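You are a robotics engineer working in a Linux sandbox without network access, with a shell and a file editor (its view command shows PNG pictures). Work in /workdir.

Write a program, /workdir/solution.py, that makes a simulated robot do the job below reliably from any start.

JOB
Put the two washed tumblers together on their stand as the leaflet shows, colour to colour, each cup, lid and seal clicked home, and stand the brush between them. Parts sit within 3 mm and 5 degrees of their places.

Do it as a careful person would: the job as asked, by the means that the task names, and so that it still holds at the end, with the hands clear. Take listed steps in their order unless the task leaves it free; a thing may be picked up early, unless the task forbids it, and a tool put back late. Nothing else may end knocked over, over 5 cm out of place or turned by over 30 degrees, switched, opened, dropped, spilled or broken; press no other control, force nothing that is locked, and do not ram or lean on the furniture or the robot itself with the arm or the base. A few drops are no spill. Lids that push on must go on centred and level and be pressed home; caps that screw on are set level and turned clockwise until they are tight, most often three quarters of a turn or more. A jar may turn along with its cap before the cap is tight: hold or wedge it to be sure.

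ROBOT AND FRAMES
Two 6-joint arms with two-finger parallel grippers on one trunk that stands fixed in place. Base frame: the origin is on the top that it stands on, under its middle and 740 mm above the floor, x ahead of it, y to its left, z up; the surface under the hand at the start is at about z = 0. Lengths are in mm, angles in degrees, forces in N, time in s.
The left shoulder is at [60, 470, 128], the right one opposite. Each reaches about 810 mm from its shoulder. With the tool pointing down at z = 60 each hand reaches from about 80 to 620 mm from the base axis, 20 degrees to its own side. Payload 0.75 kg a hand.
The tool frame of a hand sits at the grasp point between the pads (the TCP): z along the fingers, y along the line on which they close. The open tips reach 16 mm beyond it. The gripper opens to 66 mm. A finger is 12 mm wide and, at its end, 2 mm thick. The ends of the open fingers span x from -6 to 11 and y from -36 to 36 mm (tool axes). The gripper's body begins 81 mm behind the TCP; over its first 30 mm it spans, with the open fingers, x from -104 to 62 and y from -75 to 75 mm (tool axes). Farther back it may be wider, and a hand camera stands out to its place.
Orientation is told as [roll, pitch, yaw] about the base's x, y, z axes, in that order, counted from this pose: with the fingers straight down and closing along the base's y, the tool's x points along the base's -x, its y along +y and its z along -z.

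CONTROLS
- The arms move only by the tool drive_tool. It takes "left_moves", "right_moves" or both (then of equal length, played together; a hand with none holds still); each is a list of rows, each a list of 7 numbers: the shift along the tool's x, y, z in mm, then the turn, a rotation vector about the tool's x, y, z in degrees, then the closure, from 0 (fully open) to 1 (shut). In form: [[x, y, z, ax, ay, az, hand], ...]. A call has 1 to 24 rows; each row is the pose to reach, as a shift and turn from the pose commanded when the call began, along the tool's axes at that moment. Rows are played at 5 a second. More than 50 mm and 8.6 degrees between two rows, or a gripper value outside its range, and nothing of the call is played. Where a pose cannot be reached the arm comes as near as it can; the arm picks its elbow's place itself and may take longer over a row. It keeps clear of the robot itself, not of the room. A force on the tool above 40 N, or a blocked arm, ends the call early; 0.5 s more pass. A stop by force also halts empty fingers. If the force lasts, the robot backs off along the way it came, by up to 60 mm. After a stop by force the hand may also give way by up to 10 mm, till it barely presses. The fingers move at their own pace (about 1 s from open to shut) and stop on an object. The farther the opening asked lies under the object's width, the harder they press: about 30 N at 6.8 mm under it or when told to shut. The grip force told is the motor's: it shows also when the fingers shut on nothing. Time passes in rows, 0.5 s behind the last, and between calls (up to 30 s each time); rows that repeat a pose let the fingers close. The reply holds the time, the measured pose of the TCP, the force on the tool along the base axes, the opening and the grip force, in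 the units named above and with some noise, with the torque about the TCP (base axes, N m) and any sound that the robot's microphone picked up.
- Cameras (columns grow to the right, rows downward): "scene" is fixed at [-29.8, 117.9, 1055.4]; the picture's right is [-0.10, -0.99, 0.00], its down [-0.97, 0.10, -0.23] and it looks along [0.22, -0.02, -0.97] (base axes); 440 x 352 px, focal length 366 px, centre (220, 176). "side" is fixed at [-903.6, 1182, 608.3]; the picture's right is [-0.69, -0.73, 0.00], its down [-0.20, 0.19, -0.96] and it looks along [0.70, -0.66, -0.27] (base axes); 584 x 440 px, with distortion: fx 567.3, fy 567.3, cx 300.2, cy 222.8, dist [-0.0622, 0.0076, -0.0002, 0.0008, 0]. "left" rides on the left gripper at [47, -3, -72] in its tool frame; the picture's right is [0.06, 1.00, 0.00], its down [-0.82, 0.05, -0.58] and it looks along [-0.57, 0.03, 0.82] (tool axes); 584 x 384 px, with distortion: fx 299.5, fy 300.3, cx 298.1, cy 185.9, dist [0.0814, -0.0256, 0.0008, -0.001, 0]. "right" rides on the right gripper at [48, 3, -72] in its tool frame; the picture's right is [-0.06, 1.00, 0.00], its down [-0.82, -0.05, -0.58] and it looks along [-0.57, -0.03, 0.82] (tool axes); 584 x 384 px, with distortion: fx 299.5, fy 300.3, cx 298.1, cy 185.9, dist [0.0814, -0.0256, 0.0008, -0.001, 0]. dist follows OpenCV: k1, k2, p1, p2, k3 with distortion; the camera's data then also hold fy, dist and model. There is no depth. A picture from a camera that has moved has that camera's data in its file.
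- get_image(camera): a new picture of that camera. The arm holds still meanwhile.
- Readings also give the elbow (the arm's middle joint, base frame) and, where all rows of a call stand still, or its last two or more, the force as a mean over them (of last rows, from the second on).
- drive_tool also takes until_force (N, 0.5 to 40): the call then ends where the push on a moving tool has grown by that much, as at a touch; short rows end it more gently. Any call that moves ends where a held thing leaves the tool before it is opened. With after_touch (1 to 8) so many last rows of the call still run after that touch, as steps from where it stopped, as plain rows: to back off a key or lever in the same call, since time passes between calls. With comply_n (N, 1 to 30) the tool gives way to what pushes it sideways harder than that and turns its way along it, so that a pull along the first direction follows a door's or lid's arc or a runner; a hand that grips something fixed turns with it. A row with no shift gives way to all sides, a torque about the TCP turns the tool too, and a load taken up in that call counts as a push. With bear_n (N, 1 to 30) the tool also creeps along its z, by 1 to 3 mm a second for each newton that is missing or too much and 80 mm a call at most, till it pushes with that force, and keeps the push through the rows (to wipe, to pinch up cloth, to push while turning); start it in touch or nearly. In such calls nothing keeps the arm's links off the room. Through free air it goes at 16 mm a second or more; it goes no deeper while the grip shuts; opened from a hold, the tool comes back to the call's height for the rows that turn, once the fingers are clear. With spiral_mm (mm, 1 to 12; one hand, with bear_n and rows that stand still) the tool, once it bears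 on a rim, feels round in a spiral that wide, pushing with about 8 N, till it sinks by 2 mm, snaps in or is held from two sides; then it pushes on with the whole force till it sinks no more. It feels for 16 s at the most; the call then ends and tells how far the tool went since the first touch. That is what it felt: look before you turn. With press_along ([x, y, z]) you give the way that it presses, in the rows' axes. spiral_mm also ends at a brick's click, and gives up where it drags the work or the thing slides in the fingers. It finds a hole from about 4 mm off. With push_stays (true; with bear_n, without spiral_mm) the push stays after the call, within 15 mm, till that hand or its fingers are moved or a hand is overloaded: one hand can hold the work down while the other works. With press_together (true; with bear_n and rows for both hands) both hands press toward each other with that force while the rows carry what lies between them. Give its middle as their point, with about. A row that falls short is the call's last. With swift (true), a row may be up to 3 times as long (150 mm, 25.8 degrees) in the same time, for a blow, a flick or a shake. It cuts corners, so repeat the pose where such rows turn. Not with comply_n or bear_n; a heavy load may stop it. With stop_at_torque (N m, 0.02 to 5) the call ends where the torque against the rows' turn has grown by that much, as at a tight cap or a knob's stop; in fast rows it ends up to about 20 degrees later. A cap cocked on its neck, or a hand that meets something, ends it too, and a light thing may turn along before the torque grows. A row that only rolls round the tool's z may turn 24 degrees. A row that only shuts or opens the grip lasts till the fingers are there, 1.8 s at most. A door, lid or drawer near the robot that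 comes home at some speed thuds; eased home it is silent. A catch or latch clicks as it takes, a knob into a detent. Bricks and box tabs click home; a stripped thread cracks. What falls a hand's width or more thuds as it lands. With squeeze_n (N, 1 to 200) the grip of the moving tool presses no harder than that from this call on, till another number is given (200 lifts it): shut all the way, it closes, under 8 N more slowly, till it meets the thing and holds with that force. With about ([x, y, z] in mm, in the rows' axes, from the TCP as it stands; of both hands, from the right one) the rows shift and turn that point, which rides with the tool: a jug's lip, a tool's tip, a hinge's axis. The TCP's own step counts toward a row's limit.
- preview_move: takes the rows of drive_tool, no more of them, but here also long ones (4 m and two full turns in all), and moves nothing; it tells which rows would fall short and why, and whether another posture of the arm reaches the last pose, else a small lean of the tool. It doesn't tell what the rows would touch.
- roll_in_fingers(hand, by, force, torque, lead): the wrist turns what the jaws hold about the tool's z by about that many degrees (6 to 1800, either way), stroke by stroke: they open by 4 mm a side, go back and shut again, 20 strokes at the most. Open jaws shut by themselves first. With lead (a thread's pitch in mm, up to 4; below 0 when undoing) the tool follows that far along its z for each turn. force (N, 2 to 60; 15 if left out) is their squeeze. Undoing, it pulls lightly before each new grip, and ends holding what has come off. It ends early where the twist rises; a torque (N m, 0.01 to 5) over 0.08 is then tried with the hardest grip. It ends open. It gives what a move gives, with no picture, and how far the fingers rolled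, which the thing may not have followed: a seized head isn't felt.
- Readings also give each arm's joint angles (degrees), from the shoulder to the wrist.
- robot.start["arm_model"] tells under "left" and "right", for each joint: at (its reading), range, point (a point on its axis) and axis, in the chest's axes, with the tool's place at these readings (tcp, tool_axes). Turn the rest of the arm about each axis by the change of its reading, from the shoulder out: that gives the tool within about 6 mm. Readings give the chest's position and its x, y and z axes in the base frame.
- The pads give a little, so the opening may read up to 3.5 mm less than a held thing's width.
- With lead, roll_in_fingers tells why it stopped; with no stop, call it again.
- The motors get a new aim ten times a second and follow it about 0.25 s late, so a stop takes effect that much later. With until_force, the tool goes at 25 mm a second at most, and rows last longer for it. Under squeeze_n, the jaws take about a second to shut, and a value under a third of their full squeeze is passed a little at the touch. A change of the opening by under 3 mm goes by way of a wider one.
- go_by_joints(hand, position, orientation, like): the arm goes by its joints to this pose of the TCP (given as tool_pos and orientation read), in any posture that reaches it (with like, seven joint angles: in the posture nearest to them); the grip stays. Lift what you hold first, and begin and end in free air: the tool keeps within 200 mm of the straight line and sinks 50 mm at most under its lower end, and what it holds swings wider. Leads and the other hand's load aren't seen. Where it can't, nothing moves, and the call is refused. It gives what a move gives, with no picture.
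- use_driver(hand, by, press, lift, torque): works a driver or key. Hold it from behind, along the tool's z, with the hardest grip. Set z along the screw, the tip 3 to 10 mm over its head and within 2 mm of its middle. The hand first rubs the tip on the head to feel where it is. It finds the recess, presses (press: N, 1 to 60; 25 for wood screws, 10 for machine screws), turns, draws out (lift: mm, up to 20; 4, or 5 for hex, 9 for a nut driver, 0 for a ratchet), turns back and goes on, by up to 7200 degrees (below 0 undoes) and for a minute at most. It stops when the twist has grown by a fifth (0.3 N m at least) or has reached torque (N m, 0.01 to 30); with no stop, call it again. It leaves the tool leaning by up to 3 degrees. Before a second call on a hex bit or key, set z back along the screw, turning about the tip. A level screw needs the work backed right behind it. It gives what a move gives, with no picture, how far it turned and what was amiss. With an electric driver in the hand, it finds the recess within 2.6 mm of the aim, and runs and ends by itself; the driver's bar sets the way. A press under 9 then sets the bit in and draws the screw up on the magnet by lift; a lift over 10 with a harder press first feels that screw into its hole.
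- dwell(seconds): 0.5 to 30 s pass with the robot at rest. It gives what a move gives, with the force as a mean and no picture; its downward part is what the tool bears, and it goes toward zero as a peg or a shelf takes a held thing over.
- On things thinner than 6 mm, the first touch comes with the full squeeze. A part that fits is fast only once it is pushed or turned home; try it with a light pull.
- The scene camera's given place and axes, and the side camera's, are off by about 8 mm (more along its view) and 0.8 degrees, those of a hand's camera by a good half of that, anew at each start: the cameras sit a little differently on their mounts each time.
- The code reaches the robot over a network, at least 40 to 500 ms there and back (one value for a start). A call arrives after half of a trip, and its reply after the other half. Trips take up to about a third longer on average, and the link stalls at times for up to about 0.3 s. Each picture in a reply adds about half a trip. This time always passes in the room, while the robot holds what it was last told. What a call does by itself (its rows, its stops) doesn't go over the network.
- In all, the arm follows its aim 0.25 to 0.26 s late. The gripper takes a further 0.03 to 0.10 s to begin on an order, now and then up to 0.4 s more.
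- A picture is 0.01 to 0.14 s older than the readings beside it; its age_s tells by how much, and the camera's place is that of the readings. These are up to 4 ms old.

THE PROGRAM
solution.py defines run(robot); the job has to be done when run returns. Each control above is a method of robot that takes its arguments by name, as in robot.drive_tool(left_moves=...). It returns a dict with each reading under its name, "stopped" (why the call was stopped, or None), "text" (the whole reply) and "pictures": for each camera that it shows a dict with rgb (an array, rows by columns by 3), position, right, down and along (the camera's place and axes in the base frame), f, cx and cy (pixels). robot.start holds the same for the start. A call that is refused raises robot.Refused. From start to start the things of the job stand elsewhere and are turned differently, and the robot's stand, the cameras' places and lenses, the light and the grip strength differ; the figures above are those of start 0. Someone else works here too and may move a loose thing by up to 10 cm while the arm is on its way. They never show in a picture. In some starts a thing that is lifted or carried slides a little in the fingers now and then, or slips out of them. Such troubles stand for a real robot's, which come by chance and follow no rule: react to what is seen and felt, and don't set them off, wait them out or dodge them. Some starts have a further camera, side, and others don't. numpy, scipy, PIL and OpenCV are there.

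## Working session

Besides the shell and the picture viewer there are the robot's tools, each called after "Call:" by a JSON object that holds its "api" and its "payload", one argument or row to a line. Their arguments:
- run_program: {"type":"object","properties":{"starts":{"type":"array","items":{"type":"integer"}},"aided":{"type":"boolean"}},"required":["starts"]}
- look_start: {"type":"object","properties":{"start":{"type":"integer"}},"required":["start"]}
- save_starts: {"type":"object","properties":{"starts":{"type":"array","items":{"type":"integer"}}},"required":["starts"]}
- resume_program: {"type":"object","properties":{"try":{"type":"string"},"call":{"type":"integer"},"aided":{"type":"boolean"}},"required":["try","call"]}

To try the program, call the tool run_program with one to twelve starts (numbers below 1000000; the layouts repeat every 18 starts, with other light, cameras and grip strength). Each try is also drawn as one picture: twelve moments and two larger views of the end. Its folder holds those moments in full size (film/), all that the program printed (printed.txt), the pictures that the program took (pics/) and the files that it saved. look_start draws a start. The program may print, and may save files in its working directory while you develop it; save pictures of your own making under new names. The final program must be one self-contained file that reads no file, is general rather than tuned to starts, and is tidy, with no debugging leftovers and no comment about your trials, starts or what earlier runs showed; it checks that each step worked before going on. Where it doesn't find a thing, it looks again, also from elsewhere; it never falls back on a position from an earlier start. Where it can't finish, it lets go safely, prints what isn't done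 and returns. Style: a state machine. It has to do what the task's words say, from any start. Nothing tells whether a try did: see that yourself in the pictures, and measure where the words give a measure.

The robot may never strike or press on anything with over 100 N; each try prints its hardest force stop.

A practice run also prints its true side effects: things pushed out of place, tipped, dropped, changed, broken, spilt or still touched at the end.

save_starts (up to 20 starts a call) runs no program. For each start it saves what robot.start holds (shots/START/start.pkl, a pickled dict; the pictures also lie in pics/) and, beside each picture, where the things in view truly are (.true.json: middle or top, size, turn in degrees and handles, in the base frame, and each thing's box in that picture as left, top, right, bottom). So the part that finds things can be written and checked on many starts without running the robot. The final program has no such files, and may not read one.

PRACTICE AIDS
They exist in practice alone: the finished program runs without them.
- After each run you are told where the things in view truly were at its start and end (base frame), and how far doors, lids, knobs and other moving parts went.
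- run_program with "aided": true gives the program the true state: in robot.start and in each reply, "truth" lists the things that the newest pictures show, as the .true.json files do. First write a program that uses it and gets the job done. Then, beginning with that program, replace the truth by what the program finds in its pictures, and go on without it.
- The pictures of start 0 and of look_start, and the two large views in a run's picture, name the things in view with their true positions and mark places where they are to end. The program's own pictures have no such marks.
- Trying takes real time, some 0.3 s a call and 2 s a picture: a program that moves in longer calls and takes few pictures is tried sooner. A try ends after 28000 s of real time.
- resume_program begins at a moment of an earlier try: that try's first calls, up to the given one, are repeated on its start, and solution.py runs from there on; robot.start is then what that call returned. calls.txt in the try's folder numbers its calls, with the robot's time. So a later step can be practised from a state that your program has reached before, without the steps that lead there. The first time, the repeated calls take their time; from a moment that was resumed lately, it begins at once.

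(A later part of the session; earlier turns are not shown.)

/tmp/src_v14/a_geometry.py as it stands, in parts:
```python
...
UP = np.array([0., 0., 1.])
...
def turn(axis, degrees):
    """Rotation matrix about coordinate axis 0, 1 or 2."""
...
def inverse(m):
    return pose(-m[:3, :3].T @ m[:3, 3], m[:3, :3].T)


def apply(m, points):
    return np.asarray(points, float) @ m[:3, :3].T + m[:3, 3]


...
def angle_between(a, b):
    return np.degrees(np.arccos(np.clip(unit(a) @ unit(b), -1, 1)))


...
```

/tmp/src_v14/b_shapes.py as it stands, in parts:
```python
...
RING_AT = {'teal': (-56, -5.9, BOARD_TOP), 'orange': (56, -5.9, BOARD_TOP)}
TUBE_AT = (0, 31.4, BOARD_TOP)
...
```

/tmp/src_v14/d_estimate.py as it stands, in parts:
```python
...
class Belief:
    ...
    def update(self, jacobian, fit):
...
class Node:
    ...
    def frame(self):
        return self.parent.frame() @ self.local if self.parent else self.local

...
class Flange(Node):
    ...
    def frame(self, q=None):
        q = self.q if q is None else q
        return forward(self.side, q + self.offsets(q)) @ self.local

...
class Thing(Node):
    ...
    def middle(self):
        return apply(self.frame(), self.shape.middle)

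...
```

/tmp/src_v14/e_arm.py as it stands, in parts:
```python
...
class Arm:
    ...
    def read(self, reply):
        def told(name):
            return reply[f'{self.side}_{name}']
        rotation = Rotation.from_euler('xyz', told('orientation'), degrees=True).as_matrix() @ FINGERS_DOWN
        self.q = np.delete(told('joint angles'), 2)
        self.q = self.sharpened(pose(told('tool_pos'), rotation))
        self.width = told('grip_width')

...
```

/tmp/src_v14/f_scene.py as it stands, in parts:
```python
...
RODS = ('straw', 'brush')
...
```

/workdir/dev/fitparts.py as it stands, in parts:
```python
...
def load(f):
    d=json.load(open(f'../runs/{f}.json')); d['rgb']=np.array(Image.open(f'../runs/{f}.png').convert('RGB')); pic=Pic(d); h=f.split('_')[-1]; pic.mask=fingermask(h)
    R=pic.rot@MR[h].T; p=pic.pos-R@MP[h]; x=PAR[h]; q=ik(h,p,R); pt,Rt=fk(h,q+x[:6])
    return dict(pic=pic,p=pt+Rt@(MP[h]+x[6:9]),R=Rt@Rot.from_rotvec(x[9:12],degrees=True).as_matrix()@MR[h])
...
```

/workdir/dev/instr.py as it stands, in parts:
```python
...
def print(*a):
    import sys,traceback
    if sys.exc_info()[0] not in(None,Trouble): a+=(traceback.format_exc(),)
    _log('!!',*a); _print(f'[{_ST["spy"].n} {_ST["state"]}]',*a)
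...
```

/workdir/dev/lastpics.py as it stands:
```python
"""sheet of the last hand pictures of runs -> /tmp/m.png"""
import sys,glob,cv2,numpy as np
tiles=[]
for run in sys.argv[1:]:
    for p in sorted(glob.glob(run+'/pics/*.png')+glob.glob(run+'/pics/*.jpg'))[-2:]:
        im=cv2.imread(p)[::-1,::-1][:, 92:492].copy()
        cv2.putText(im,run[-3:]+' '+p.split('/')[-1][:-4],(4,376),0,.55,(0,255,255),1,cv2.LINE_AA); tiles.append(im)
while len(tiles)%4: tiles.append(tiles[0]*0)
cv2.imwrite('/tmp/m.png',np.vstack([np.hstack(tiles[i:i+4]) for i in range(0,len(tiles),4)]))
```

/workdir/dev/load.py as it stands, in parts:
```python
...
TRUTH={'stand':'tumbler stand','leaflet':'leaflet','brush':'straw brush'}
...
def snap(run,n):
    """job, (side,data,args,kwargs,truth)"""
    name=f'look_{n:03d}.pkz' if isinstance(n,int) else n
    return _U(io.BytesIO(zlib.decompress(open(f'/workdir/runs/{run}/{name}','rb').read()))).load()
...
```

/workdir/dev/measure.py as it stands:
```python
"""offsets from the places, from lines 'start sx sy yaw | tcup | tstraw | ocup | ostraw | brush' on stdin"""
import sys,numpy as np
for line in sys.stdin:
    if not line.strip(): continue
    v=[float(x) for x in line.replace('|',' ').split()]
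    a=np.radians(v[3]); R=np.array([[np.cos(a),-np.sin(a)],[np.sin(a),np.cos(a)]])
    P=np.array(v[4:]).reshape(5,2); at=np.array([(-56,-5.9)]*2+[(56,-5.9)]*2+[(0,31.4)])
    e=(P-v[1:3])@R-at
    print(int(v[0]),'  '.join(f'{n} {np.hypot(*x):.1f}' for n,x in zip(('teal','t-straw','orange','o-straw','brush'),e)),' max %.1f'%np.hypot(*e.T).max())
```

Call:
{"api": "run_program", "payload": {
  "starts": [257,275,247,248,249,250,251,252,253,254,255,256]
}}

```text
start 257: the program ran to its end; ended at 632 s after 436 calls; force stops 0; side effects: none; picture: runs/042_start257/film.png
truly, at the start (base frame, mm): tumbler stand middle [352.0, -117.0, 29.0], turned 0.0 degrees; teal silicone boot middle [166.0, 22.0, 15.0], turned 12.0 degrees; teal straw middle [294.0, -453.0, 18.0], turned -120.0 degrees; orange silicone boot middle [200.0, 247.0, 15.0], turned -120.0 degrees; orange straw middle [338.0, -377.0, 18.0], turned -120.0 degrees; straw brush middle [333.0, -424.0, 19.0], turned -120.0 degrees; teal tumbler middle [309.0, 9.0, 53.0], turned -108.0 degrees; teal tumbler lid middle [393.0, 102.0, 11.0], turned 115.0 degrees; teal straw seal middle [304.0, 140.0, 10.0], turned 73.0 degrees; orange tumbler middle [495.0, 209.0, 53.0], turned -62.0 degrees; orange tumbler lid middle [414.0, -269.0, 11.0], turned -88.0 degrees; orange straw seal middle [270.0, -269.0, 10.0], turned -82.0 degrees; leaflet middle [587.0, -75.0, 133.0], turned -90.0 degrees; straw rest middle [316.0, -415.0, 10.0], turned -120.0 degrees
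truly, at the end (base frame, mm): tumbler stand middle [352.0, -116.0, 29.0], turned 0.0 degrees; teal silicone boot middle [297.0, -122.0, 27.0], turned -17.0 degrees; teal straw middle [297.0, -121.0, 106.0], turned 0.0 degrees; orange silicone boot middle [407.0, -121.0, 27.0], turned -116.0 degrees; orange straw middle [407.0, -121.0, 106.0], turned 14.0 degrees; straw brush middle [352.0, -85.0, 99.0], turned -22.0 degrees; teal tumbler middle [297.0, -122.0, 69.0], turned -114.0 degrees; teal tumbler lid middle [297.0, -122.0, 123.0], turned 118.0 degrees; teal straw seal middle [297.0, -122.0, 136.0], turned 72.0 degrees; orange tumbler middle [407.0, -121.0, 69.0], turned -61.0 degrees; orange tumbler lid middle [407.0, -121.0, 123.0], turned -89.0 degrees; orange straw seal middle [407.0, -121.0, 136.0], turned -70.0 degrees; straw rest middle [316.0, -415.0, 10.0], turned -120.0 degrees
All parts are in their places.

start 275: the program ran to its end; ended at 678 s after 415 calls; force stops 0; side effects: none; picture: runs/042_start275/film.png
truly, at the start (base frame, mm): tumbler stand middle [352.0, -117.0, 29.0], turned 0.0 degrees; teal silicone boot middle [166.0, 22.0, 15.0], turned 12.0 degrees; teal straw middle [294.0, -453.0, 18.0], turned -120.0 degrees; orange silicone boot middle [200.0, 247.0, 15.0], turned -120.0 degrees; orange straw middle [338.0, -377.0, 18.0], turned -120.0 degrees; straw brush middle [333.0, -424.0, 19.0], turned -120.0 degrees; teal tumbler middle [309.0, 9.0, 53.0], turned -108.0 degrees; teal tumbler lid middle [393.0, 102.0, 11.0], turned 115.0 degrees; teal straw seal middle [304.0, 140.0, 10.0], turned 73.0 degrees; orange tumbler middle [495.0, 209.0, 53.0], turned -62.0 degrees; orange tumbler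 lid middle [414.0, -269.0, 11.0], turned -88.0 degrees; orange straw seal middle [270.0, -269.0, 10.0], turned -82.0 degrees; leaflet middle [587.0, -75.0, 133.0], turned -90.0 degrees; straw rest middle [316.0, -415.0, 10.0], turned -120.0 degrees
truly, at the end (base frame, mm): tumbler stand middle [352.0, -116.0, 29.0], turned 0.0 degrees; teal silicone boot middle [295.0, -122.0, 27.0], turned -13.0 degrees; teal straw middle [294.0, -122.0, 106.0], turned -2.0 degrees; orange silicone boot middle [408.0, -121.0, 27.0], turned -115.0 degrees; orange straw middle [409.0, -121.0, 106.0], turned 14.0 degrees; straw brush middle [351.0, -84.0, 99.0], turned -21.0 degrees; teal tumbler middle [295.0, -122.0, 69.0], turned -117.0 degrees; teal tumbler lid middle [295.0, -122.0, 123.0], turned 115.0 degrees; teal straw seal middle [295.0, -122.0, 136.0], turned 62.0 degrees; orange tumbler middle [408.0, -121.0, 69.0], turned -50.0 degrees; orange tumbler lid middle [408.0, -121.0, 123.0], turned -87.0 degrees; orange straw seal middle [408.0, -121.0, 136.0], turned -98.0 degrees; straw rest middle [317.0, -413.0, 10.0], turned -120.0 degrees
All parts are in their places.

start 247: the program ran to its end; ended at 753 s after 446 calls; force stops 0; side effects: none; picture: runs/042_start247/film.png
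truly, at the start (base frame, mm): tumbler stand middle [314.0, -93.0, 29.0], turned -97.0 degrees; teal silicone boot middle [173.0, -143.0, 15.0], turned 54.0 degrees; teal straw middle [243.0, -436.0, 18.0], turned -108.0 degrees; orange silicone boot middle [141.0, 169.0, 15.0], turned 51.0 degrees; orange straw middle [270.0, -353.0, 18.0], turned -108.0 degrees; straw brush middle [274.0, -400.0, 19.0], turned -108.0 degrees; teal tumbler middle [341.0, 118.0, 53.0], turned -107.0 degrees; teal tumbler lid middle [241.0, 148.0, 11.0], turned -133.0 degrees; teal straw seal middle [446.0, 318.0, 10.0], turned -54.0 degrees; orange tumbler middle [344.0, 226.0, 53.0], turned -45.0 degrees; orange tumbler lid middle [376.0, -247.0, 11.0], turned -88.0 degrees; orange straw seal middle [212.0, -252.0, 10.0], turned -65.0 degrees; leaflet middle [560.0, -52.0, 133.0], turned -93.0 degrees; straw rest middle [256.0, -394.0, 10.0], turned -108.0 degrees
truly, at the end (base frame, mm): tumbler stand middle [314.0, -93.0, 29.0], turned -97.0 degrees; teal silicone boot middle [315.0, -35.0, 27.0], turned 60.0 degrees; teal straw middle [316.0, -34.0, 106.0], turned -91.0 degrees; orange silicone boot middle [302.0, -146.0, 27.0], turned 17.0 degrees; orange straw middle [302.0, -146.0, 106.0], turned -60.0 degrees; straw brush middle [346.0, -96.0, 99.0], turned 12.0 degrees; teal tumbler middle [315.0, -35.0, 69.0], turned -116.0 degrees; teal tumbler lid middle [315.0, -35.0, 123.0], turned -136.0 degrees; teal straw seal middle [315.0, -35.0, 136.0], turned -90.0 degrees; orange tumbler middle [302.0, -146.0, 69.0], turned -118.0 degrees; orange tumbler lid middle [302.0, -146.0, 123.0], turned -73.0 degrees; orange straw seal middle [302.0, -146.0, 136.0], turned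 -23.0 degrees; straw rest middle [256.0, -394.0, 10.0], turned -108.0 degrees
All parts are in their places.

start 248: the program ran to its end; ended at 733 s after 437 calls; force stops 0; side effects: none; picture: runs/042_start248/film.png
truly, at the start (base frame, mm): tumbler stand middle [405.0, -29.0, 29.0], turned 119.0 degrees; teal silicone boot middle [187.0, -168.0, 15.0], turned -50.0 degrees; teal straw middle [265.0, -481.0, 18.0], turned -85.0 degrees; orange silicone boot middle [207.0, 191.0, 15.0], turned 91.0 degrees; orange straw middle [257.0, -393.0, 18.0], turned -85.0 degrees; straw brush middle [280.0, -435.0, 19.0], turned -85.0 degrees; teal tumbler middle [416.0, 143.0, 53.0], turned -95.0 degrees; teal tumbler lid middle [315.0, 157.0, 11.0], turned 165.0 degrees; teal straw seal middle [300.0, 251.0, 10.0], turned -88.0 degrees; orange tumbler middle [464.0, 266.0, 53.0], turned -112.0 degrees; orange tumbler lid middle [354.0, -189.0, 11.0], turned -93.0 degrees; orange straw seal middle [285.0, -204.0, 10.0], turned -64.0 degrees; leaflet middle [625.0, -86.0, 133.0], turned -88.0 degrees
truly, at the end (base frame, mm): tumbler stand middle [405.0, -29.0, 29.0], turned 119.0 degrees; teal silicone boot middle [437.0, -75.0, 27.0], turned 7.0 degrees; teal straw middle [438.0, -74.0, 106.0], turned -31.0 degrees; orange silicone boot middle [384.0, 22.0, 27.0], turned 98.0 degrees; orange straw middle [384.0, 23.0, 106.0], turned -45.0 degrees; straw brush middle [380.0, -43.0, 99.0], turned -94.0 degrees; teal tumbler middle [437.0, -75.0, 69.0], turned -116.0 degrees; teal tumbler lid middle [437.0, -75.0, 123.0], turned 147.0 degrees; teal straw seal middle [437.0, -75.0, 136.0], turned 172.0 degrees; orange tumbler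 middle [384.0, 22.0, 69.0], turned -140.0 degrees; orange tumbler lid middle [384.0, 22.0, 123.0], turned -88.0 degrees; orange straw seal middle [384.0, 22.0, 136.0], turned -61.0 degrees; straw rest middle [261.0, -437.0, 10.0], turned -85.0 degrees
All parts are in their places.

start 249: the program ran to its end; ended at 888 s after 474 calls; force stops 0; side effects: none; picture: runs/042_start249/film.png
truly, at the start (base frame, mm): tumbler stand middle [341.0, -138.0, 29.0], turned 60.0 degrees; teal silicone boot middle [169.0, -291.0, 15.0], turned 122.0 degrees; teal straw middle [455.0, -513.0, 18.0], turned -58.0 degrees; orange silicone boot middle [248.0, 23.0, 15.0], turned -173.0 degrees; orange straw middle [408.0, -438.0, 18.0], turned -58.0 degrees; straw brush middle [447.0, -465.0, 19.0], turned -58.0 degrees; teal tumbler middle [408.0, 98.0, 53.0], turned -95.0 degrees; teal tumbler lid middle [254.0, 164.0, 11.0], turned 67.0 degrees; orange tumbler middle [416.0, 190.0, 53.0], turned -58.0 degrees; orange tumbler lid middle [436.0, -334.0, 11.0], turned -95.0 degrees; orange straw seal middle [242.0, -333.0, 10.0], turned -63.0 degrees; leaflet middle [611.0, -153.0, 133.0], turned -85.0 degrees; straw rest middle [431.0, -475.0, 10.0], turned -58.0 degrees
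truly, at the end (base frame, mm): tumbler stand middle [341.0, -138.0, 29.0], turned 60.0 degrees; teal silicone boot middle [319.0, -189.0, 27.0], turned 112.0 degrees; teal straw middle [320.0, -189.0, 106.0], turned -1.0 degrees; orange silicone boot middle [373.0, -93.0, 27.0], turned 174.0 degrees; orange straw middle [374.0, -94.0, 106.0], turned -89.0 degrees; straw brush middle [314.0, -122.0, 99.0], turned -124.0 degrees; teal tumbler middle [319.0, -189.0, 69.0], turned -110.0 degrees; teal tumbler lid middle [319.0, -189.0, 123.0], turned 39.0 degrees; teal straw seal middle [319.0, -189.0, 136.0], turned -39.0 degrees; orange tumbler middle [373.0, -93.0, 69.0], turned -75.0 degrees; orange tumbler lid middle [373.0, -93.0, 123.0], turned -86.0 degrees; orange straw seal middle [373.0, -93.0, 136.0], turned -40.0 degrees; straw rest middle [429.0, -475.0, 10.0], turned -58.0 degrees
carry (orange cup): stopped in row 2 (left hand): the held thing left the tool; the commanded pose is now the measured one
All parts are in their places.

start 250: the program ran to its end; ended at 626 s after 441 calls; force stops 0; side effects: none; picture: runs/042_start250/film.png
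truly, at the start (base frame, mm): tumbler stand middle [277.0, -12.0, 29.0], turned 141.0 degrees; teal silicone boot middle [458.0, 40.0, 15.0], turned 38.0 degrees; teal straw middle [225.0, -357.0, 18.0], turned -114.0 degrees; orange silicone boot middle [234.0, 155.0, 15.0], turned 160.0 degrees; orange straw middle [260.0, -276.0, 18.0], turned -114.0 degrees; straw brush middle [260.0, -324.0, 19.0], turned -114.0 degrees; teal tumbler middle [332.0, 192.0, 53.0], turned -33.0 degrees; teal tumbler lid middle [306.0, 357.0, 11.0], turned -97.0 degrees; teal straw seal middle [355.0, 441.0, 10.0], turned -112.0 degrees; orange tumbler middle [406.0, 289.0, 53.0], turned -93.0 degrees; orange tumbler lid middle [454.0, -145.0, 11.0], turned 31.0 degrees; orange straw seal middle [265.0, -159.0, 10.0], turned -94.0 degrees; leaflet middle [622.0, 111.0, 133.0], turned -88.0 degrees; straw rest middle [242.0, -317.0, 10.0], turned -114.0 degrees
truly, at the end (base frame, mm): tumbler stand middle [277.0, -12.0, 29.0], turned 141.0 degrees; teal silicone boot middle [323.0, -43.0, 27.0], turned 36.0 degrees; teal straw middle [322.0, -44.0, 106.0], turned -46.0 degrees; orange silicone boot middle [237.0, 28.0, 27.0], turned -162.0 degrees; orange straw middle [237.0, 28.0, 106.0], turned -30.0 degrees; straw brush middle [258.0, -36.0, 99.0], turned -79.0 degrees; teal tumbler middle [323.0, -43.0, 69.0], turned -47.0 degrees; teal tumbler lid middle [323.0, -43.0, 123.0], turned -138.0 degrees; teal straw seal middle [323.0, -43.0, 136.0], turned -170.0 degrees; orange tumbler middle [237.0, 28.0, 69.0], turned -134.0 degrees; orange tumbler lid middle [237.0, 28.0, 123.0], turned 56.0 degrees; orange straw seal middle [237.0, 28.0, 136.0], turned -42.0 degrees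; straw rest middle [242.0, -316.0, 10.0], turned -114.0 degrees
aim (teal straw): it has swung in the fingers
All parts are in their places.

start 251: the program ran to its end; ended at 707 s after 439 calls; force stops 0; side effects: none; picture: runs/042_start251/film.png
truly, at the start (base frame, mm): tumbler stand middle [361.0, -7.0, 29.0], turned -2.0 degrees; teal silicone boot middle [287.0, -159.0, 15.0], turned 150.0 degrees; teal straw middle [315.0, -450.0, 18.0], turned -88.0 degrees; orange silicone boot middle [85.0, 52.0, 15.0], turned -1.0 degrees; orange straw middle [312.0, -362.0, 18.0], turned -88.0 degrees; straw brush middle [332.0, -405.0, 19.0], turned -88.0 degrees; teal tumbler middle [370.0, 116.0, 53.0], turned -110.0 degrees; teal tumbler lid middle [248.0, 245.0, 11.0], turned 174.0 degrees; teal straw seal middle [484.0, 305.0, 10.0], turned -103.0 degrees; orange tumbler middle [464.0, 230.0, 53.0], turned -101.0 degrees; orange tumbler lid middle [416.0, -217.0, 11.0], turned 160.0 degrees; orange straw seal middle [387.0, -302.0, 10.0], turned -84.0 degrees; leaflet middle [598.0, -33.0, 133.0], turned -90.0 degrees; straw rest middle [313.0, -406.0, 10.0], turned -88.0 degrees
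truly, at the end (base frame, mm): tumbler stand middle [362.0, -6.0, 29.0], turned -3.0 degrees; teal silicone boot middle [306.0, -8.0, 27.0], turned 148.0 degrees; teal straw middle [306.0, -7.0, 106.0], turned 0.0 degrees; orange silicone boot middle [417.0, -14.0, 27.0], turned -84.0 degrees; orange straw middle [417.0, -13.0, 106.0], turned 15.0 degrees; straw brush middle [364.0, 27.0, 99.0], turned -21.0 degrees; teal tumbler middle [306.0, -8.0, 69.0], turned -123.0 degrees; teal tumbler lid middle [306.0, -8.0, 123.0], turned 160.0 degrees; teal straw seal middle [306.0, -8.0, 136.0], turned -147.0 degrees; orange tumbler middle [417.0, -14.0, 69.0], turned -123.0 degrees; orange tumbler lid middle [417.0, -14.0, 123.0], turned -173.0 degrees; orange straw seal middle [417.0, -14.0, 136.0], turned -87.0 degrees; straw rest middle [313.0, -405.0, 10.0], turned -88.0 degrees
approach (teal seal): it is not where it was
All parts are in their places.

start 252: the program ran to its end; ended at 633 s after 408 calls; force stops 0; side effects: none; picture: runs/042_start252/film.png
truly, at the start (base frame, mm): tumbler stand middle [353.0, 73.0, 29.0], turned -50.0 degrees; teal silicone boot middle [298.0, -89.0, 15.0], turned -76.0 degrees; teal straw middle [210.0, -365.0, 18.0], turned -122.0 degrees; orange silicone boot middle [132.0, 203.0, 15.0], turned -135.0 degrees; orange straw middle [257.0, -291.0, 18.0], turned -122.0 degrees; straw brush middle [250.0, -338.0, 19.0], turned -122.0 degrees; teal tumbler middle [428.0, 236.0, 53.0], turned -112.0 degrees; teal tumbler lid middle [247.0, 300.0, 11.0], turned -123.0 degrees; teal straw seal middle [336.0, 431.0, 10.0], turned -68.0 degrees; orange tumbler middle [494.0, 338.0, 53.0],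 turned 115.0 degrees; orange tumbler lid middle [430.0, -142.0, 11.0], turned -68.0 degrees; orange straw seal middle [354.0, -186.0, 10.0], turned -101.0 degrees; straw rest middle [233.0, -328.0, 10.0], turned -122.0 degrees; leaflet middle [583.0, 48.0, 133.0], turned -90.0 degrees
truly, at the end (base frame, mm): tumbler stand middle [353.0, 73.0, 29.0], turned -50.0 degrees; teal silicone boot middle [313.0, 113.0, 27.0], turned -63.0 degrees; teal straw middle [313.0, 114.0, 106.0], turned -14.0 degrees; orange silicone boot middle [384.0, 26.0, 27.0], turned -124.0 degrees; orange straw middle [384.0, 26.0, 106.0], turned 15.0 degrees; straw brush middle [378.0, 92.0, 99.0], turned -60.0 degrees; teal tumbler middle [313.0, 113.0, 69.0], turned -139.0 degrees; teal tumbler lid middle [313.0, 113.0, 123.0], turned -140.0 degrees; teal straw seal middle [313.0, 113.0, 136.0], turned -115.0 degrees; orange tumbler middle [384.0, 26.0, 69.0], turned 65.0 degrees; orange tumbler lid middle [384.0, 26.0, 123.0], turned -50.0 degrees; orange straw seal middle [384.0, 26.0, 136.0], turned -89.0 degrees; straw rest middle [233.0, -328.0, 10.0], turned -123.0 degrees
All parts are in their places.

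start 253: the program ran to its end; ended at 697 s after 412 calls; force stops 0; side effects: none; picture: runs/042_start253/film.png
truly, at the start (base frame, mm): tumbler stand middle [316.0, 58.0, 29.0], turned -94.0 degrees; teal silicone boot middle [131.0, -65.0, 15.0], turned 16.0 degrees; teal straw middle [270.0, -390.0, 18.0], turned -72.0 degrees; orange silicone boot middle [434.0, -24.0, 15.0], turned -132.0 degrees; orange straw middle [242.0, -306.0, 18.0], turned -72.0 degrees; straw brush middle [274.0, -341.0, 19.0], turned -72.0 degrees; teal tumbler middle [438.0, 196.0, 53.0], turned -122.0 degrees; teal tumbler lid middle [176.0, 207.0, 11.0], turned -137.0 degrees; teal straw seal middle [358.0, 336.0, 10.0], turned 15.0 degrees; orange tumbler middle [459.0, 291.0, 53.0], turned -91.0 degrees; orange tumbler lid middle [408.0, -189.0, 11.0], turned 67.0 degrees; orange straw seal middle [346.0, -102.0, 10.0], turned -141.0 degrees; leaflet middle [613.0, 54.0, 133.0], turned -91.0 degrees; straw rest middle [256.0, -348.0, 10.0], turned -72.0 degrees
truly, at the end (base frame, mm): tumbler stand middle [316.0, 58.0, 29.0], turned -94.0 degrees; teal silicone boot middle [314.0, 114.0, 27.0], turned 55.0 degrees; teal straw middle [313.0, 115.0, 106.0], turned -31.0 degrees; orange silicone boot middle [306.0, 3.0, 27.0], turned -134.0 degrees; orange straw middle [307.0, 3.0, 106.0], turned 15.0 degrees; straw brush middle [348.0, 56.0, 99.0], turned 11.0 degrees; teal tumbler middle [314.0, 114.0, 69.0], turned -119.0 degrees; teal tumbler lid middle [314.0, 114.0, 123.0], turned -123.0 degrees; teal straw seal middle [314.0, 114.0, 136.0], turned -11.0 degrees; orange tumbler middle [306.0, 3.0, 69.0], turned -135.0 degrees; orange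 tumbler lid middle [306.0, 3.0, 123.0], turned 76.0 degrees; orange straw seal middle [306.0, 3.0, 136.0], turned -135.0 degrees; straw rest middle [256.0, -348.0, 10.0], turned -72.0 degrees
All parts are in their places.

start 254: the program ran to its end; ended at 612 s after 400 calls; force stops 0; side effects: none; picture: runs/042_start254/film.png
truly, at the start (base frame, mm): tumbler stand middle [341.0, -94.0, 29.0], turned -83.0 degrees; teal silicone boot middle [175.0, -191.0, 15.0], turned 94.0 degrees; teal straw middle [350.0, -470.0, 18.0], turned -69.0 degrees; orange silicone boot middle [473.0, -90.0, 15.0], turned 58.0 degrees; orange straw middle [318.0, -388.0, 18.0], turned -69.0 degrees; straw brush middle [351.0, -421.0, 19.0], turned -69.0 degrees; teal tumbler middle [464.0, 44.0, 53.0], turned -105.0 degrees; teal tumbler lid middle [162.0, 142.0, 11.0], turned 127.0 degrees; teal straw seal middle [483.0, 251.0, 10.0], turned -101.0 degrees; orange tumbler middle [334.0, 124.0, 53.0], turned -77.0 degrees; orange tumbler lid middle [400.0, -266.0, 11.0], turned -86.0 degrees; orange straw seal middle [282.0, -256.0, 10.0], turned -47.0 degrees; leaflet middle [624.0, -70.0, 133.0], turned -90.0 degrees; straw rest middle [334.0, -429.0, 10.0], turned -69.0 degrees
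truly, at the end (base frame, mm): tumbler stand middle [341.0, -94.0, 29.0], turned -83.0 degrees; teal silicone boot middle [330.0, -39.0, 27.0], turned 120.0 degrees; teal straw middle [330.0, -39.0, 106.0], turned -90.0 degrees; orange silicone boot middle [343.0, -150.0, 27.0], turned 52.0 degrees; orange straw middle [342.0, -151.0, 106.0], turned -69.0 degrees; straw brush middle [373.0, -90.0, 99.0], turned 27.0 degrees; teal tumbler middle [330.0, -39.0, 69.0], turned -113.0 degrees; teal tumbler lid middle [330.0, -39.0, 123.0], turned 110.0 degrees; teal straw seal middle [330.0, -39.0, 136.0], turned -140.0 degrees; orange tumbler middle [343.0, -150.0, 69.0], turned -98.0 degrees; orange tumbler lid middle [343.0, -150.0, 123.0], turned -72.0 degrees; orange straw seal middle [343.0, -150.0, 136.0], turned -19.0 degrees; straw rest middle [334.0, -429.0, 10.0], turned -69.0 degrees
All parts are in their places.

start 255: the program ran to its end; ended at 632 s after 406 calls; force stops 0; side effects: none; picture: runs/042_start255/film.png
truly, at the start (base frame, mm): tumbler stand middle [366.0, -106.0, 29.0], turned -90.0 degrees; teal silicone boot middle [474.0, -108.0, 15.0], turned -2.0 degrees; teal straw middle [360.0, -507.0, 18.0], turned -78.0 degrees; orange silicone boot middle [270.0, 22.0, 15.0], turned -95.0 degrees; orange straw middle [341.0, -421.0, 18.0], turned -78.0 degrees; straw brush middle [369.0, -459.0, 19.0], turned -78.0 degrees; teal tumbler middle [453.0, 48.0, 53.0], turned -78.0 degrees; teal tumbler lid middle [229.0, 192.0, 11.0], turned -86.0 degrees; teal straw seal middle [355.0, 295.0, 10.0], turned -100.0 degrees; orange tumbler middle [479.0, 160.0, 53.0], turned 64.0 degrees; orange tumbler lid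 middle [443.0, -304.0, 11.0], turned -102.0 degrees; orange straw seal middle [285.0, -304.0, 10.0], turned -99.0 degrees; leaflet middle [627.0, -139.0, 133.0], turned -89.0 degrees; straw rest middle [351.0, -464.0, 10.0], turned -78.0 degrees
truly, at the end (base frame, mm): tumbler stand middle [363.0, -26.0, 29.0], turned -91.0 degrees; teal silicone boot middle [359.0, 29.0, 27.0], turned -23.0 degrees; teal straw middle [359.0, 29.0, 106.0], turned -74.0 degrees; orange silicone boot middle [357.0, -82.0, 27.0], turned -97.0 degrees; orange straw middle [357.0, -83.0, 106.0], turned -72.0 degrees; straw brush middle [393.0, -27.0, 99.0], turned 8.0 degrees; teal tumbler middle [359.0, 29.0, 69.0], turned -93.0 degrees; teal tumbler lid middle [359.0, 29.0, 123.0], turned -77.0 degrees; teal straw seal middle [359.0, 29.0, 136.0], turned -125.0 degrees; orange tumbler middle [357.0, -82.0, 69.0], turned 38.0 degrees; orange tumbler lid middle [357.0, -82.0, 123.0], turned -83.0 degrees; orange straw seal middle [357.0, -82.0, 136.0], turned -76.0 degrees; straw rest middle [350.0, -464.0, 10.0], turned -78.0 degrees
aim (teal boot): the stand is not where it was
All parts are in their places.

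start 256: the program ran to its end; ended at 642 s after 411 calls; force stops 0; side effects: none; picture: runs/042_start256/film.png
truly, at the start (base frame, mm): tumbler stand middle [312.0, -128.0, 29.0], turned -24.0 degrees; teal silicone boot middle [125.0, -285.0, 15.0], turned 172.0 degrees; teal straw middle [315.0, -511.0, 18.0], turned -52.0 degrees; orange silicone boot middle [121.0, -192.0, 15.0], turned -33.0 degrees; orange straw middle [262.0, -441.0, 18.0], turned -52.0 degrees; straw brush middle [303.0, -464.0, 19.0], turned -52.0 degrees; teal tumbler middle [335.0, 38.0, 53.0], turned -85.0 degrees; teal tumbler lid middle [215.0, 151.0, 11.0], turned 11.0 degrees; teal straw seal middle [231.0, 287.0, 10.0], turned -108.0 degrees; orange tumbler middle [376.0, 184.0, 53.0], turned -70.0 degrees; orange tumbler lid middle [385.0, -328.0, 11.0], turned -94.0 degrees; orange straw seal middle [262.0, -335.0, 10.0], turned -97.0 degrees; leaflet middle [558.0, -109.0, 133.0], turned -93.0 degrees; straw rest middle [288.0, -476.0, 10.0], turned -52.0 degrees
truly, at the end (base frame, mm): tumbler stand middle [312.0, -128.0, 29.0], turned -24.0 degrees; teal silicone boot middle [258.0, -110.0, 27.0], turned 155.0 degrees; teal straw middle [259.0, -110.0, 106.0], turned -75.0 degrees; orange silicone boot middle [360.0, -156.0, 27.0], turned -16.0 degrees; orange straw middle [360.0, -155.0, 106.0], turned 15.0 degrees; straw brush middle [324.0, -99.0, 99.0], turned -148.0 degrees; teal tumbler middle [258.0, -110.0, 69.0], turned -82.0 degrees; teal tumbler lid middle [258.0, -110.0, 123.0], turned -1.0 degrees; teal straw seal middle [258.0, -110.0, 136.0], turned 120.0 degrees; orange tumbler middle [360.0, -156.0, 69.0], turned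 -135.0 degrees; orange tumbler lid middle [360.0, -156.0, 123.0], turned -14.0 degrees; orange straw seal middle [360.0, -156.0, 136.0], turned -77.0 degrees; straw rest middle [287.0, -475.0, 10.0], turned -53.0 degrees
All parts are in their places.
```

```bash
cd /workdir && python3 dev/measure.py <<'E'
257 352 -116 0 | 297 -122 | 297 -121 | 407 -121 | 407 -121 | 352 -85
275 352 -116 0 | 295 -122 | 294 -122 | 408 -121 | 409 -121 | 351 -84
247 314 -93 -97 | 315 -35 | 316 -34 | 302 -146 | 302 -146 | 346 -96
248 405 -29 119 | 437 -75 | 438 -74 | 384 22 | 384 23 | 380 -43
249 341 -138 60 | 319 -189 | 320 -189 | 373 -93 | 374 -94 | 314 -122
250 277 -12 141 | 323 -43 | 322 -44 | 237 28 | 237 28 | 258 -36
251 362 -6 -3 | 306 -8 | 306 -7 | 417 -14 | 417 -13 | 364 27
252 353 73 -50 | 313 113 | 313 114 | 384 26 | 384 26 | 378 92
253 316 58 -94 | 314 114 | 313 115 | 306 3 | 307 3 | 348 56
254 341 -94 -83 | 330 -39 | 330 -39 | 343 -150 | 342 -151 | 373 -90
255 363 -26 -91 | 359 29 | 359 29 | 357 -82 | 357 -83 | 393 -27
256 312 -128 -24 | 258 -110 | 259 -110 | 360 -156 | 360 -155 | 324 -99
E
echo; python3 dev/measure.py <<'E'
234 353 73 -50 | 312 113 | 312 114 | 383 27 | 383 27 | 376 94
235 316 58 -94 | 314 114 | 315 114 | 306 2 | 306 2 | 346 57
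236 341 -94 -83 | 329 -40 | 328 -39 | 343 -150 | 342 -149 | 371 -91
237 366 -106 -90 | 361 -50 | 360 -50 | 360 -161 | 360 -160 | 397 -106
238 312 -128 -24 | 258 -112 | 258 -112 | 360 -156 | 361 -155 | 324 -100
241 298 -117 -93 | 295 -61 | 294 -61 | 289 -173 | 289 -173 | 329 -119
242 377 -157 -172 | 433 -143 | 433 -142 | 322 -159 | 321 -159 | 383 -188
243 364 -80 -76 | 344 -26 | 344 -25 | 371 -137 | 372 -136 | 395 -72
244 309 -110 36 | 267 -148 | 268 -149 | 358 -81 | 358 -82 | 292 -85
245 390 -56 69 | 376 -110 | 376 -110 | 416 -6 | 415 -6 | 362 -46
246 297 -75 3 | 242 -85 | 242 -85 | 353 -78 | 352 -77 | 296 -44
E
python3 dev/lastpics.py runs/042_start*; python3 -c "
import cv2;im=cv2.imread('/tmp/m.png');cv2.imwrite('/tmp/m.png',cv2.resize(im,None,fx=.7,fy=.7,interpolation=cv2.INTER_AREA))"
```

```text
257 teal 1.0  t-straw 1.3  orange 1.3  o-straw 1.3  brush 0.4  max 1.3
275 teal 1.0  t-straw 2.0  orange 0.9  o-straw 1.3  brush 1.2  max 2.0
247 teal 1.7  t-straw 2.9  orange 2.0  o-straw 2.0  brush 1.2  max 2.9
248 teal 0.3  t-straw 1.3  orange 1.3  o-straw 1.0  brush 2.7  max 2.7
249 teal 1.0  t-straw 1.9  orange 1.2  o-straw 1.6  brush 0.4  max 1.9
250 teal 1.3  t-straw 2.6  orange 0.3  o-straw 0.3  brush 0.9  max 2.6
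251 teal 1.0  t-straw 2.0  orange 1.0  o-straw 1.9  brush 1.7  max 2.0
252 teal 1.0  t-straw 2.0  orange 0.6  o-straw 0.6  brush 1.5  max 2.0
253 teal 0.3  t-straw 1.3  orange 0.5  o-straw 0.9  brush 0.7  max 1.3
254 teal 1.7  t-straw 1.7  orange 1.1  o-straw 0.7  brush 0.9  max 1.7
255 teal 1.4  t-straw 1.4  orange 0.9  o-straw 1.4  brush 1.5  max 1.5
256 teal 0.8  t-straw 0.8  orange 0.8  o-straw 1.4  brush 0.8  max 1.4

234 teal 1.0  t-straw 2.0  orange 1.6  o-straw 1.6  brush 1.3  max 2.0
235 teal 0.3  t-straw 1.0  orange 0.6  o-straw 0.6  brush 1.8  max 1.8
236 teal 1.1  t-straw 0.3  orange 1.1  o-straw 1.3  brush 1.4  max 1.4
237 teal 0.9  t-straw 0.1  orange 1.0  o-straw 2.0  brush 0.4  max 2.0
238 teal 1.5  t-straw 1.5  orange 0.8  o-straw 1.2  brush 1.0  max 1.5
241 teal 0.2  t-straw 1.1  orange 0.4  o-straw 0.4  brush 0.5  max 1.1
242 teal 1.4  t-straw 1.9  orange 1.3  o-straw 0.3  brush 1.6  max 1.9
243 teal 1.3  t-straw 2.2  orange 1.5  o-straw 0.3  brush 0.7  max 2.2
244 teal 0.4  t-straw 1.6  orange 0.9  o-straw 0.3  brush 1.5  max 1.6
245 teal 0.7  t-straw 0.7  orange 0.5  o-straw 0.6  brush 1.8  max 1.8
246 teal 1.3  t-straw 1.3  orange 0.2  o-straw 1.6  brush 0.7  max 1.6
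```

View /tmp/m.png

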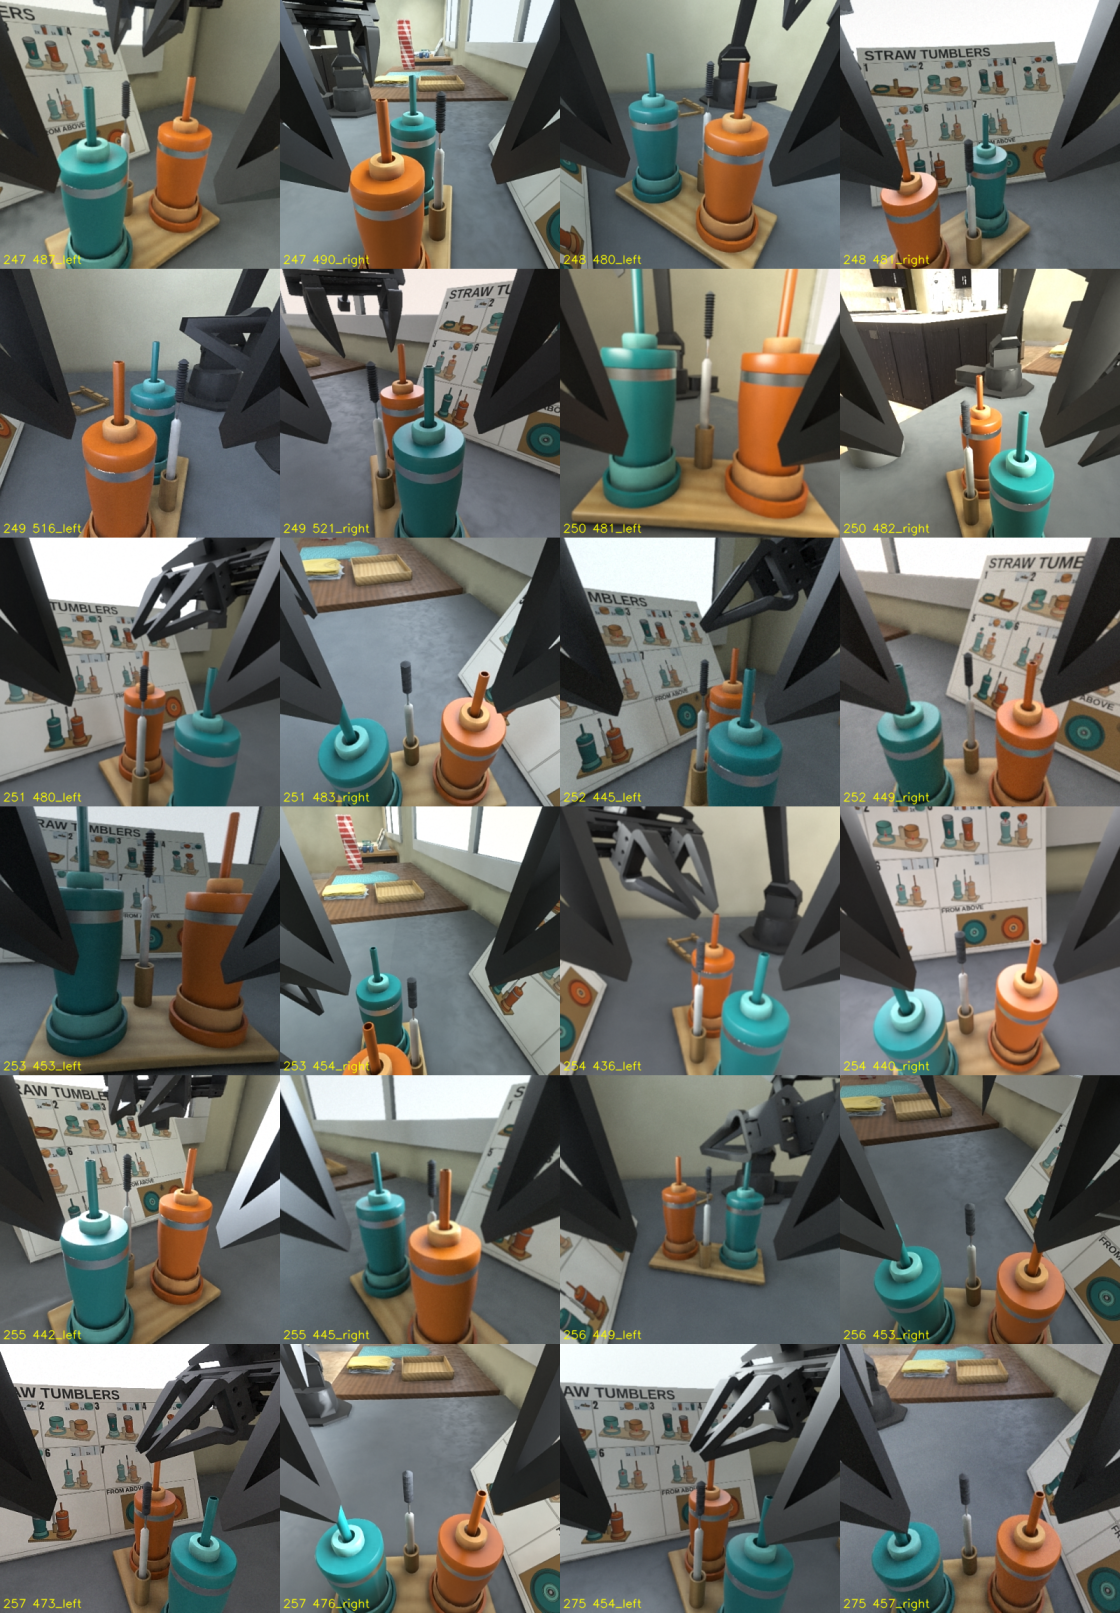

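```bash
cd /workdir && cat dev/estoff.py; grep -n "def stand_shape" -A16 src/b_shapes.py; grep -n "def part_shape" -A42 src/b_shapes.py | cut -c1-170
```

```text
"""estimated end offsets of boots, seals and rods in the stand's frame"""
exec(open('/workdir/dev/load.py').read())
for run in sys.argv[1:]:
    job,_=snap(run.split('/')[-1],'end.pkz'); sc=job.scene; out=[]
    for p in job.parts:
        if p.kind in('boot','seal')+RODS:
            e=apply(inverse(sc.stand.frame()),p.middle())[:2]-(RING_AT[p.colour] if p.colour else TUBE_AT)[:2]
            out.append(f'{p.colour[:1]}{p.kind[:3]} ({e[0]:4.1f},{e[1]:4.1f})'+(f'|{np.hypot(*e):.1f}|' if p.kind in RODS else ''))
    print(run[-8:],' '.join(out))
154:def stand_shape():
155-    corners = [(*BOARD * side, BOARD_TOP - .5) for side in ((-1, -1), (1, -1), (1, 1), (-1, 1))]
156-    wood = [(x, y, BOARD_TOP + .3) for x in (-88, -57, -20, 20, 57, 88) for y in (-43, -6, 40)
157-            if y != -6 or abs(x) == 57]
158-    board = Flat(list(zip(corners, np.roll(corners, 1, 0))), 'w', wood, 90)
159-    tube = Turned([(6.2, 0), (10.2, 0), (10.2, 45.8), (6.2, 45.8)], '.w..', (3,), TUBE_AT)
160-    return Shape(board, tube, *(turned('ring', colour, RING_AT[colour]) for colour in COLOURS))
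161-
162-
163-def finger_shape(width):
164-    """The edges of the two fingers that their own camera sees."""
165-    lines = np.array([[(-15.9, 3.9, -23), (-1.65, -.1, 15.8)], [(-1.65, -.1, 15.8), (8.4, -.07, 15.8)],
166-                      [(8.4, 1.3, 15.8), (16, 19, -23)]]) + [0, width / 2, 0]
167-    return Shape(Flat(np.vstack([lines, lines * [1, -1, 1]])))
168-
169-
170-def slab(near, far):
148:def part_shape(kind, colour):
149-    if kind == 'brush':
150-        return Shape(turned(kind), turned('bristles'), ends=[('d', 134.5, -1), ('d', 174, 1)])
151-    return Shape(turned(kind, colour), ends=[(colour[0], 0, -1), (colour[0], 170, 1)] if kind == 'straw' else ())
152-
153-
154-def stand_shape():
155-    corners = [(*BOARD * side, BOARD_TOP - .5) for side in ((-1, -1), (1, -1), (1, 1), (-1, 1))]
156-    wood = [(x, y, BOARD_TOP + .3) for x in (-88, -57, -20, 20, 57, 88) for y in (-43, -6, 40)
157-            if y != -6 or abs(x) == 57]
158-    board = Flat(list(zip(corners, np.roll(corners, 1, 0))), 'w', wood, 90)
159-    tube = Turned([(6.2, 0), (10.2, 0), (10.2, 45.8), (6.2, 45.8)], '.w..', (3,), TUBE_AT)
160-    return Shape(board, tube, *(turned('ring', colour, RING_AT[colour]) for colour in COLOURS))
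161-
162-
163-def finger_shape(width):
164-    """The edges of the two fingers that their own camera sees."""
165-    lines = np.array([[(-15.9, 3.9, -23), (-1.65, -.1, 15.8)], [(-1.65, -.1, 15.8), (8.4, -.07, 15.8)],
166-                      [(8.4, 1.3, 15.8), (16, 19, -23)]]) + [0, width / 2, 0]
167-    return Shape(Flat(np.vstack([lines, lines * [1, -1, 1]])))
168-
169-
170-def slab(near, far):
171-    """Corners of a block between two cross-sections, each (x from, x to, y from, y to, z)."""
172-    return np.array([(x, y, s[4]) for s in (near, far) for x in s[:2] for y in s[2:4]], float)
173-
174-
175-def hand_blocks(width):
176-    """The hand as blocks in the tool frame: four for the fingers, then carriage, rail, camera, bracket, wrist."""
177-    half = width / 2
178-    finger = [slab((-1.7, 8.4, 0, 1.5, 15.8), (-16, 16, 3.9, 19, -23)) + [0, half, 0],
179-              slab((-16, 16, 3.9, 19, -23), (-27, 25, 6, 24, -46)) + [0, half, 0]]
180-    return finger + [f * [1, -1, 1] for f in finger] + [
181-        slab((-28, 33, -half - 26, half + 26, -44), (-28, 33, -half - 32, half + 32, -72)),
182-        slab((-27, 27, -75, 75, -72), (-27, 27, -75, 75, -102)),
183-        slab((27, 62, -16, 16, -66), (27, 62, -16, 16, -100)),
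184-        slab((-104, -27, -24, 24, -81), (-104, -27, -24, 24, -128)),
185-        slab((-35, 35, -42, 42, -102), (-35, 35, -42, 42, -230))]
186-
187-
188-@functools.lru_cache
189-def hand_points(width):
190-    """Points over the hand's surface, and the berth that each should keep from things."""
```

```bash
cd /workdir && cat > dev/offcmp.py <<'E'
"""estimated against true end offsets of the rods' middles, in the stand's frame (truth is rounded)"""
exec(open('/workdir/dev/load.py').read())
rows=[]
for run in sys.argv[1:]:
    name=run.split('/')[-1]
    try: job,_=snap(name,'end.pkz'); L=pickle.load(open(run+'/log.pkl','rb'))
    except Exception as e: continue
    truth={}
    for n,k,kw,r in L:
        if 'truth' in r: t=r['truth']; truth.update({x['name']:x for x in (t['things'] if isinstance(t,dict) else t)})
    sc=job.scene; st=truth.get('tumbler stand')
    for p in job.parts:
        if p.kind in RODS and st and p in job.home:
            at=(RING_AT[p.colour] if p.colour else TUBE_AT)[:2]; t=truth[TRUTH[p.name]]
            e=apply(inverse(sc.stand.frame()),p.middle())[:2]-at
            tr=(turn(2,st['yaw']).T@(np.array(t['centre'])-st['centre']))[:2]-at
            rows.append((p.kind,name,e,tr,angle_between(p.frame()[:3,2],UP),t['tilt']))
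print(truth['straw brush'])
for kind in RODS:
    R=[r for r in rows if r[0]==kind]; E=np.array([r[2] for r in R]); T=np.array([r[3] for r in R])
    print(kind,len(R),'rms est',np.sqrt((E**2).mean(0)),'true',np.sqrt((T**2).mean(0)),'diff',np.sqrt(((E-T)**2).mean(0)),'mean diff',(E-T).mean(0))
    for r in sorted(R,key=lambda r:-max(np.hypot(*r[2]),np.hypot(*r[3])))[:7]: print('  ',r[1],'est',r[2],'%.1f'%np.hypot(*r[2]),'true',r[3],'%.1f'%np.hypot(*r[3]),'lean %.1f'%r[4],r[5])
E
OMP_NUM_THREADS=1 python3 dev/offcmp.py runs/03[3458]_start*; grep -n "'brush'\|'seal'\|'straw'\|'cup'" src/b_shapes.py | cut -c1-200 | head
```

```text
{'name': 'straw brush', 'centre': [251.0, -54.0, 99.0], 'size': [10.0, 10.0, 174.0], 'yaw': -92.0, 'tilt': 0, 'foot_top_z': [12.0, 186.0]}
straw 54 rms est [0.85 0.65] true [1.15 0.9 ] diff [0.68 0.67] mean diff [0.11 0.05]
   034_start128 est [-1.48 -0.17] 1.5 true [-3.27  0.43] 3.3 lean 1.8 1
   034_start127 est [-0.27  0.73] 0.8 true [1.13 2.06] 2.4 lean 0.6 1
   038_start218 est [-1.15  0.11] 1.2 true [-2.04  0.94] 2.2 lean 0.2 0
   035_start133 est [ 0.74 -0.28] 0.8 true [2.23 0.08] 2.2 lean 0.3 0
   035_start136 est [2.09 0.68] 2.2 true [ 1.5  -0.03] 1.5 lean 0.4 0
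   035_start139 est [-0.3   1.56] 1.6 true [-0.94  1.93] 2.1 lean 1.2 1
   034_start122 est [0.59 1.54] 1.6 true [1.12 1.68] 2.0 lean 1.5 1
brush 27 rms est [0.46 0.49] true [0.87 0.86] diff [0.56 0.64] mean diff [0.04 0.06]
   035_start134 est [ 0.22 -0.68] 0.7 true [ 0.59 -2.13] 2.2 lean 0.2 0
   034_start127 est [ 0.61 -0.7 ] 0.9 true [1.76 0.8 ] 1.9 lean 0.3 0
   035_start141 est [-0.83  0.48] 1.0 true [-1.88 -0.15] 1.9 lean 0.2 0
   038_start222 est [-0.69 -0.19] 0.7 true [-1.79 -0.39] 1.8 lean 0.2 0
   034_start128 est [-0.63 -1.15] 1.3 true [-1.31 -1.01] 1.7 lean 0.1 0
   035_start136 est [-0.33 -0.64] 0.7 true [-0.46 -1.4 ] 1.5 lean 0.2 0
   035_start139 est [ 0.04 -0.83] 0.8 true [-0.68 -1.26] 1.4 lean 0.2 0
125:    'cup': ([(0, 0), (22.4, 0), (24.6, 2.3), (24.6, 25), (26, 45), (28.1, 65), (29, 80), (28.9, 96.5),
129:    'seal': ([(0, 9), (4.85, 9), (4.85, 0), (7.4, 0), (8.4, 1.7), (8.4, 7.85), (13.4, 7.85), (13.4, 16.7), (12, 19),
131:    'straw': ([(0, 0), (4, 0), (4, 170), (0, 170)], '.c..', ()),
132:    'brush': ([(0, 0), (3.4, 0), (4.8, 2), (4.8, 112), (2.1, 115.7), (0, 115.7)], '..n...', ()),
135:RESTS = {'stand': (0,), 'boot': (0, 90, 180), 'cup': (0, 87, 180), 'lid': (0, 90, 180), 'seal': (0, 51, 90, 180),
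136:         'straw': (90,), 'brush': (90,)}        # the tilts at which a thing can rest on the table
140:    return 'p' if colour == 'orange' and kind in ('boot', 'seal') else colour[:1] or 'l'
149:    if kind == 'brush':
151:    return Shape(turned(kind, colour), ends=[(colour[0], 0, -1), (colour[0], 170, 1)] if kind == 'straw' else ())
```

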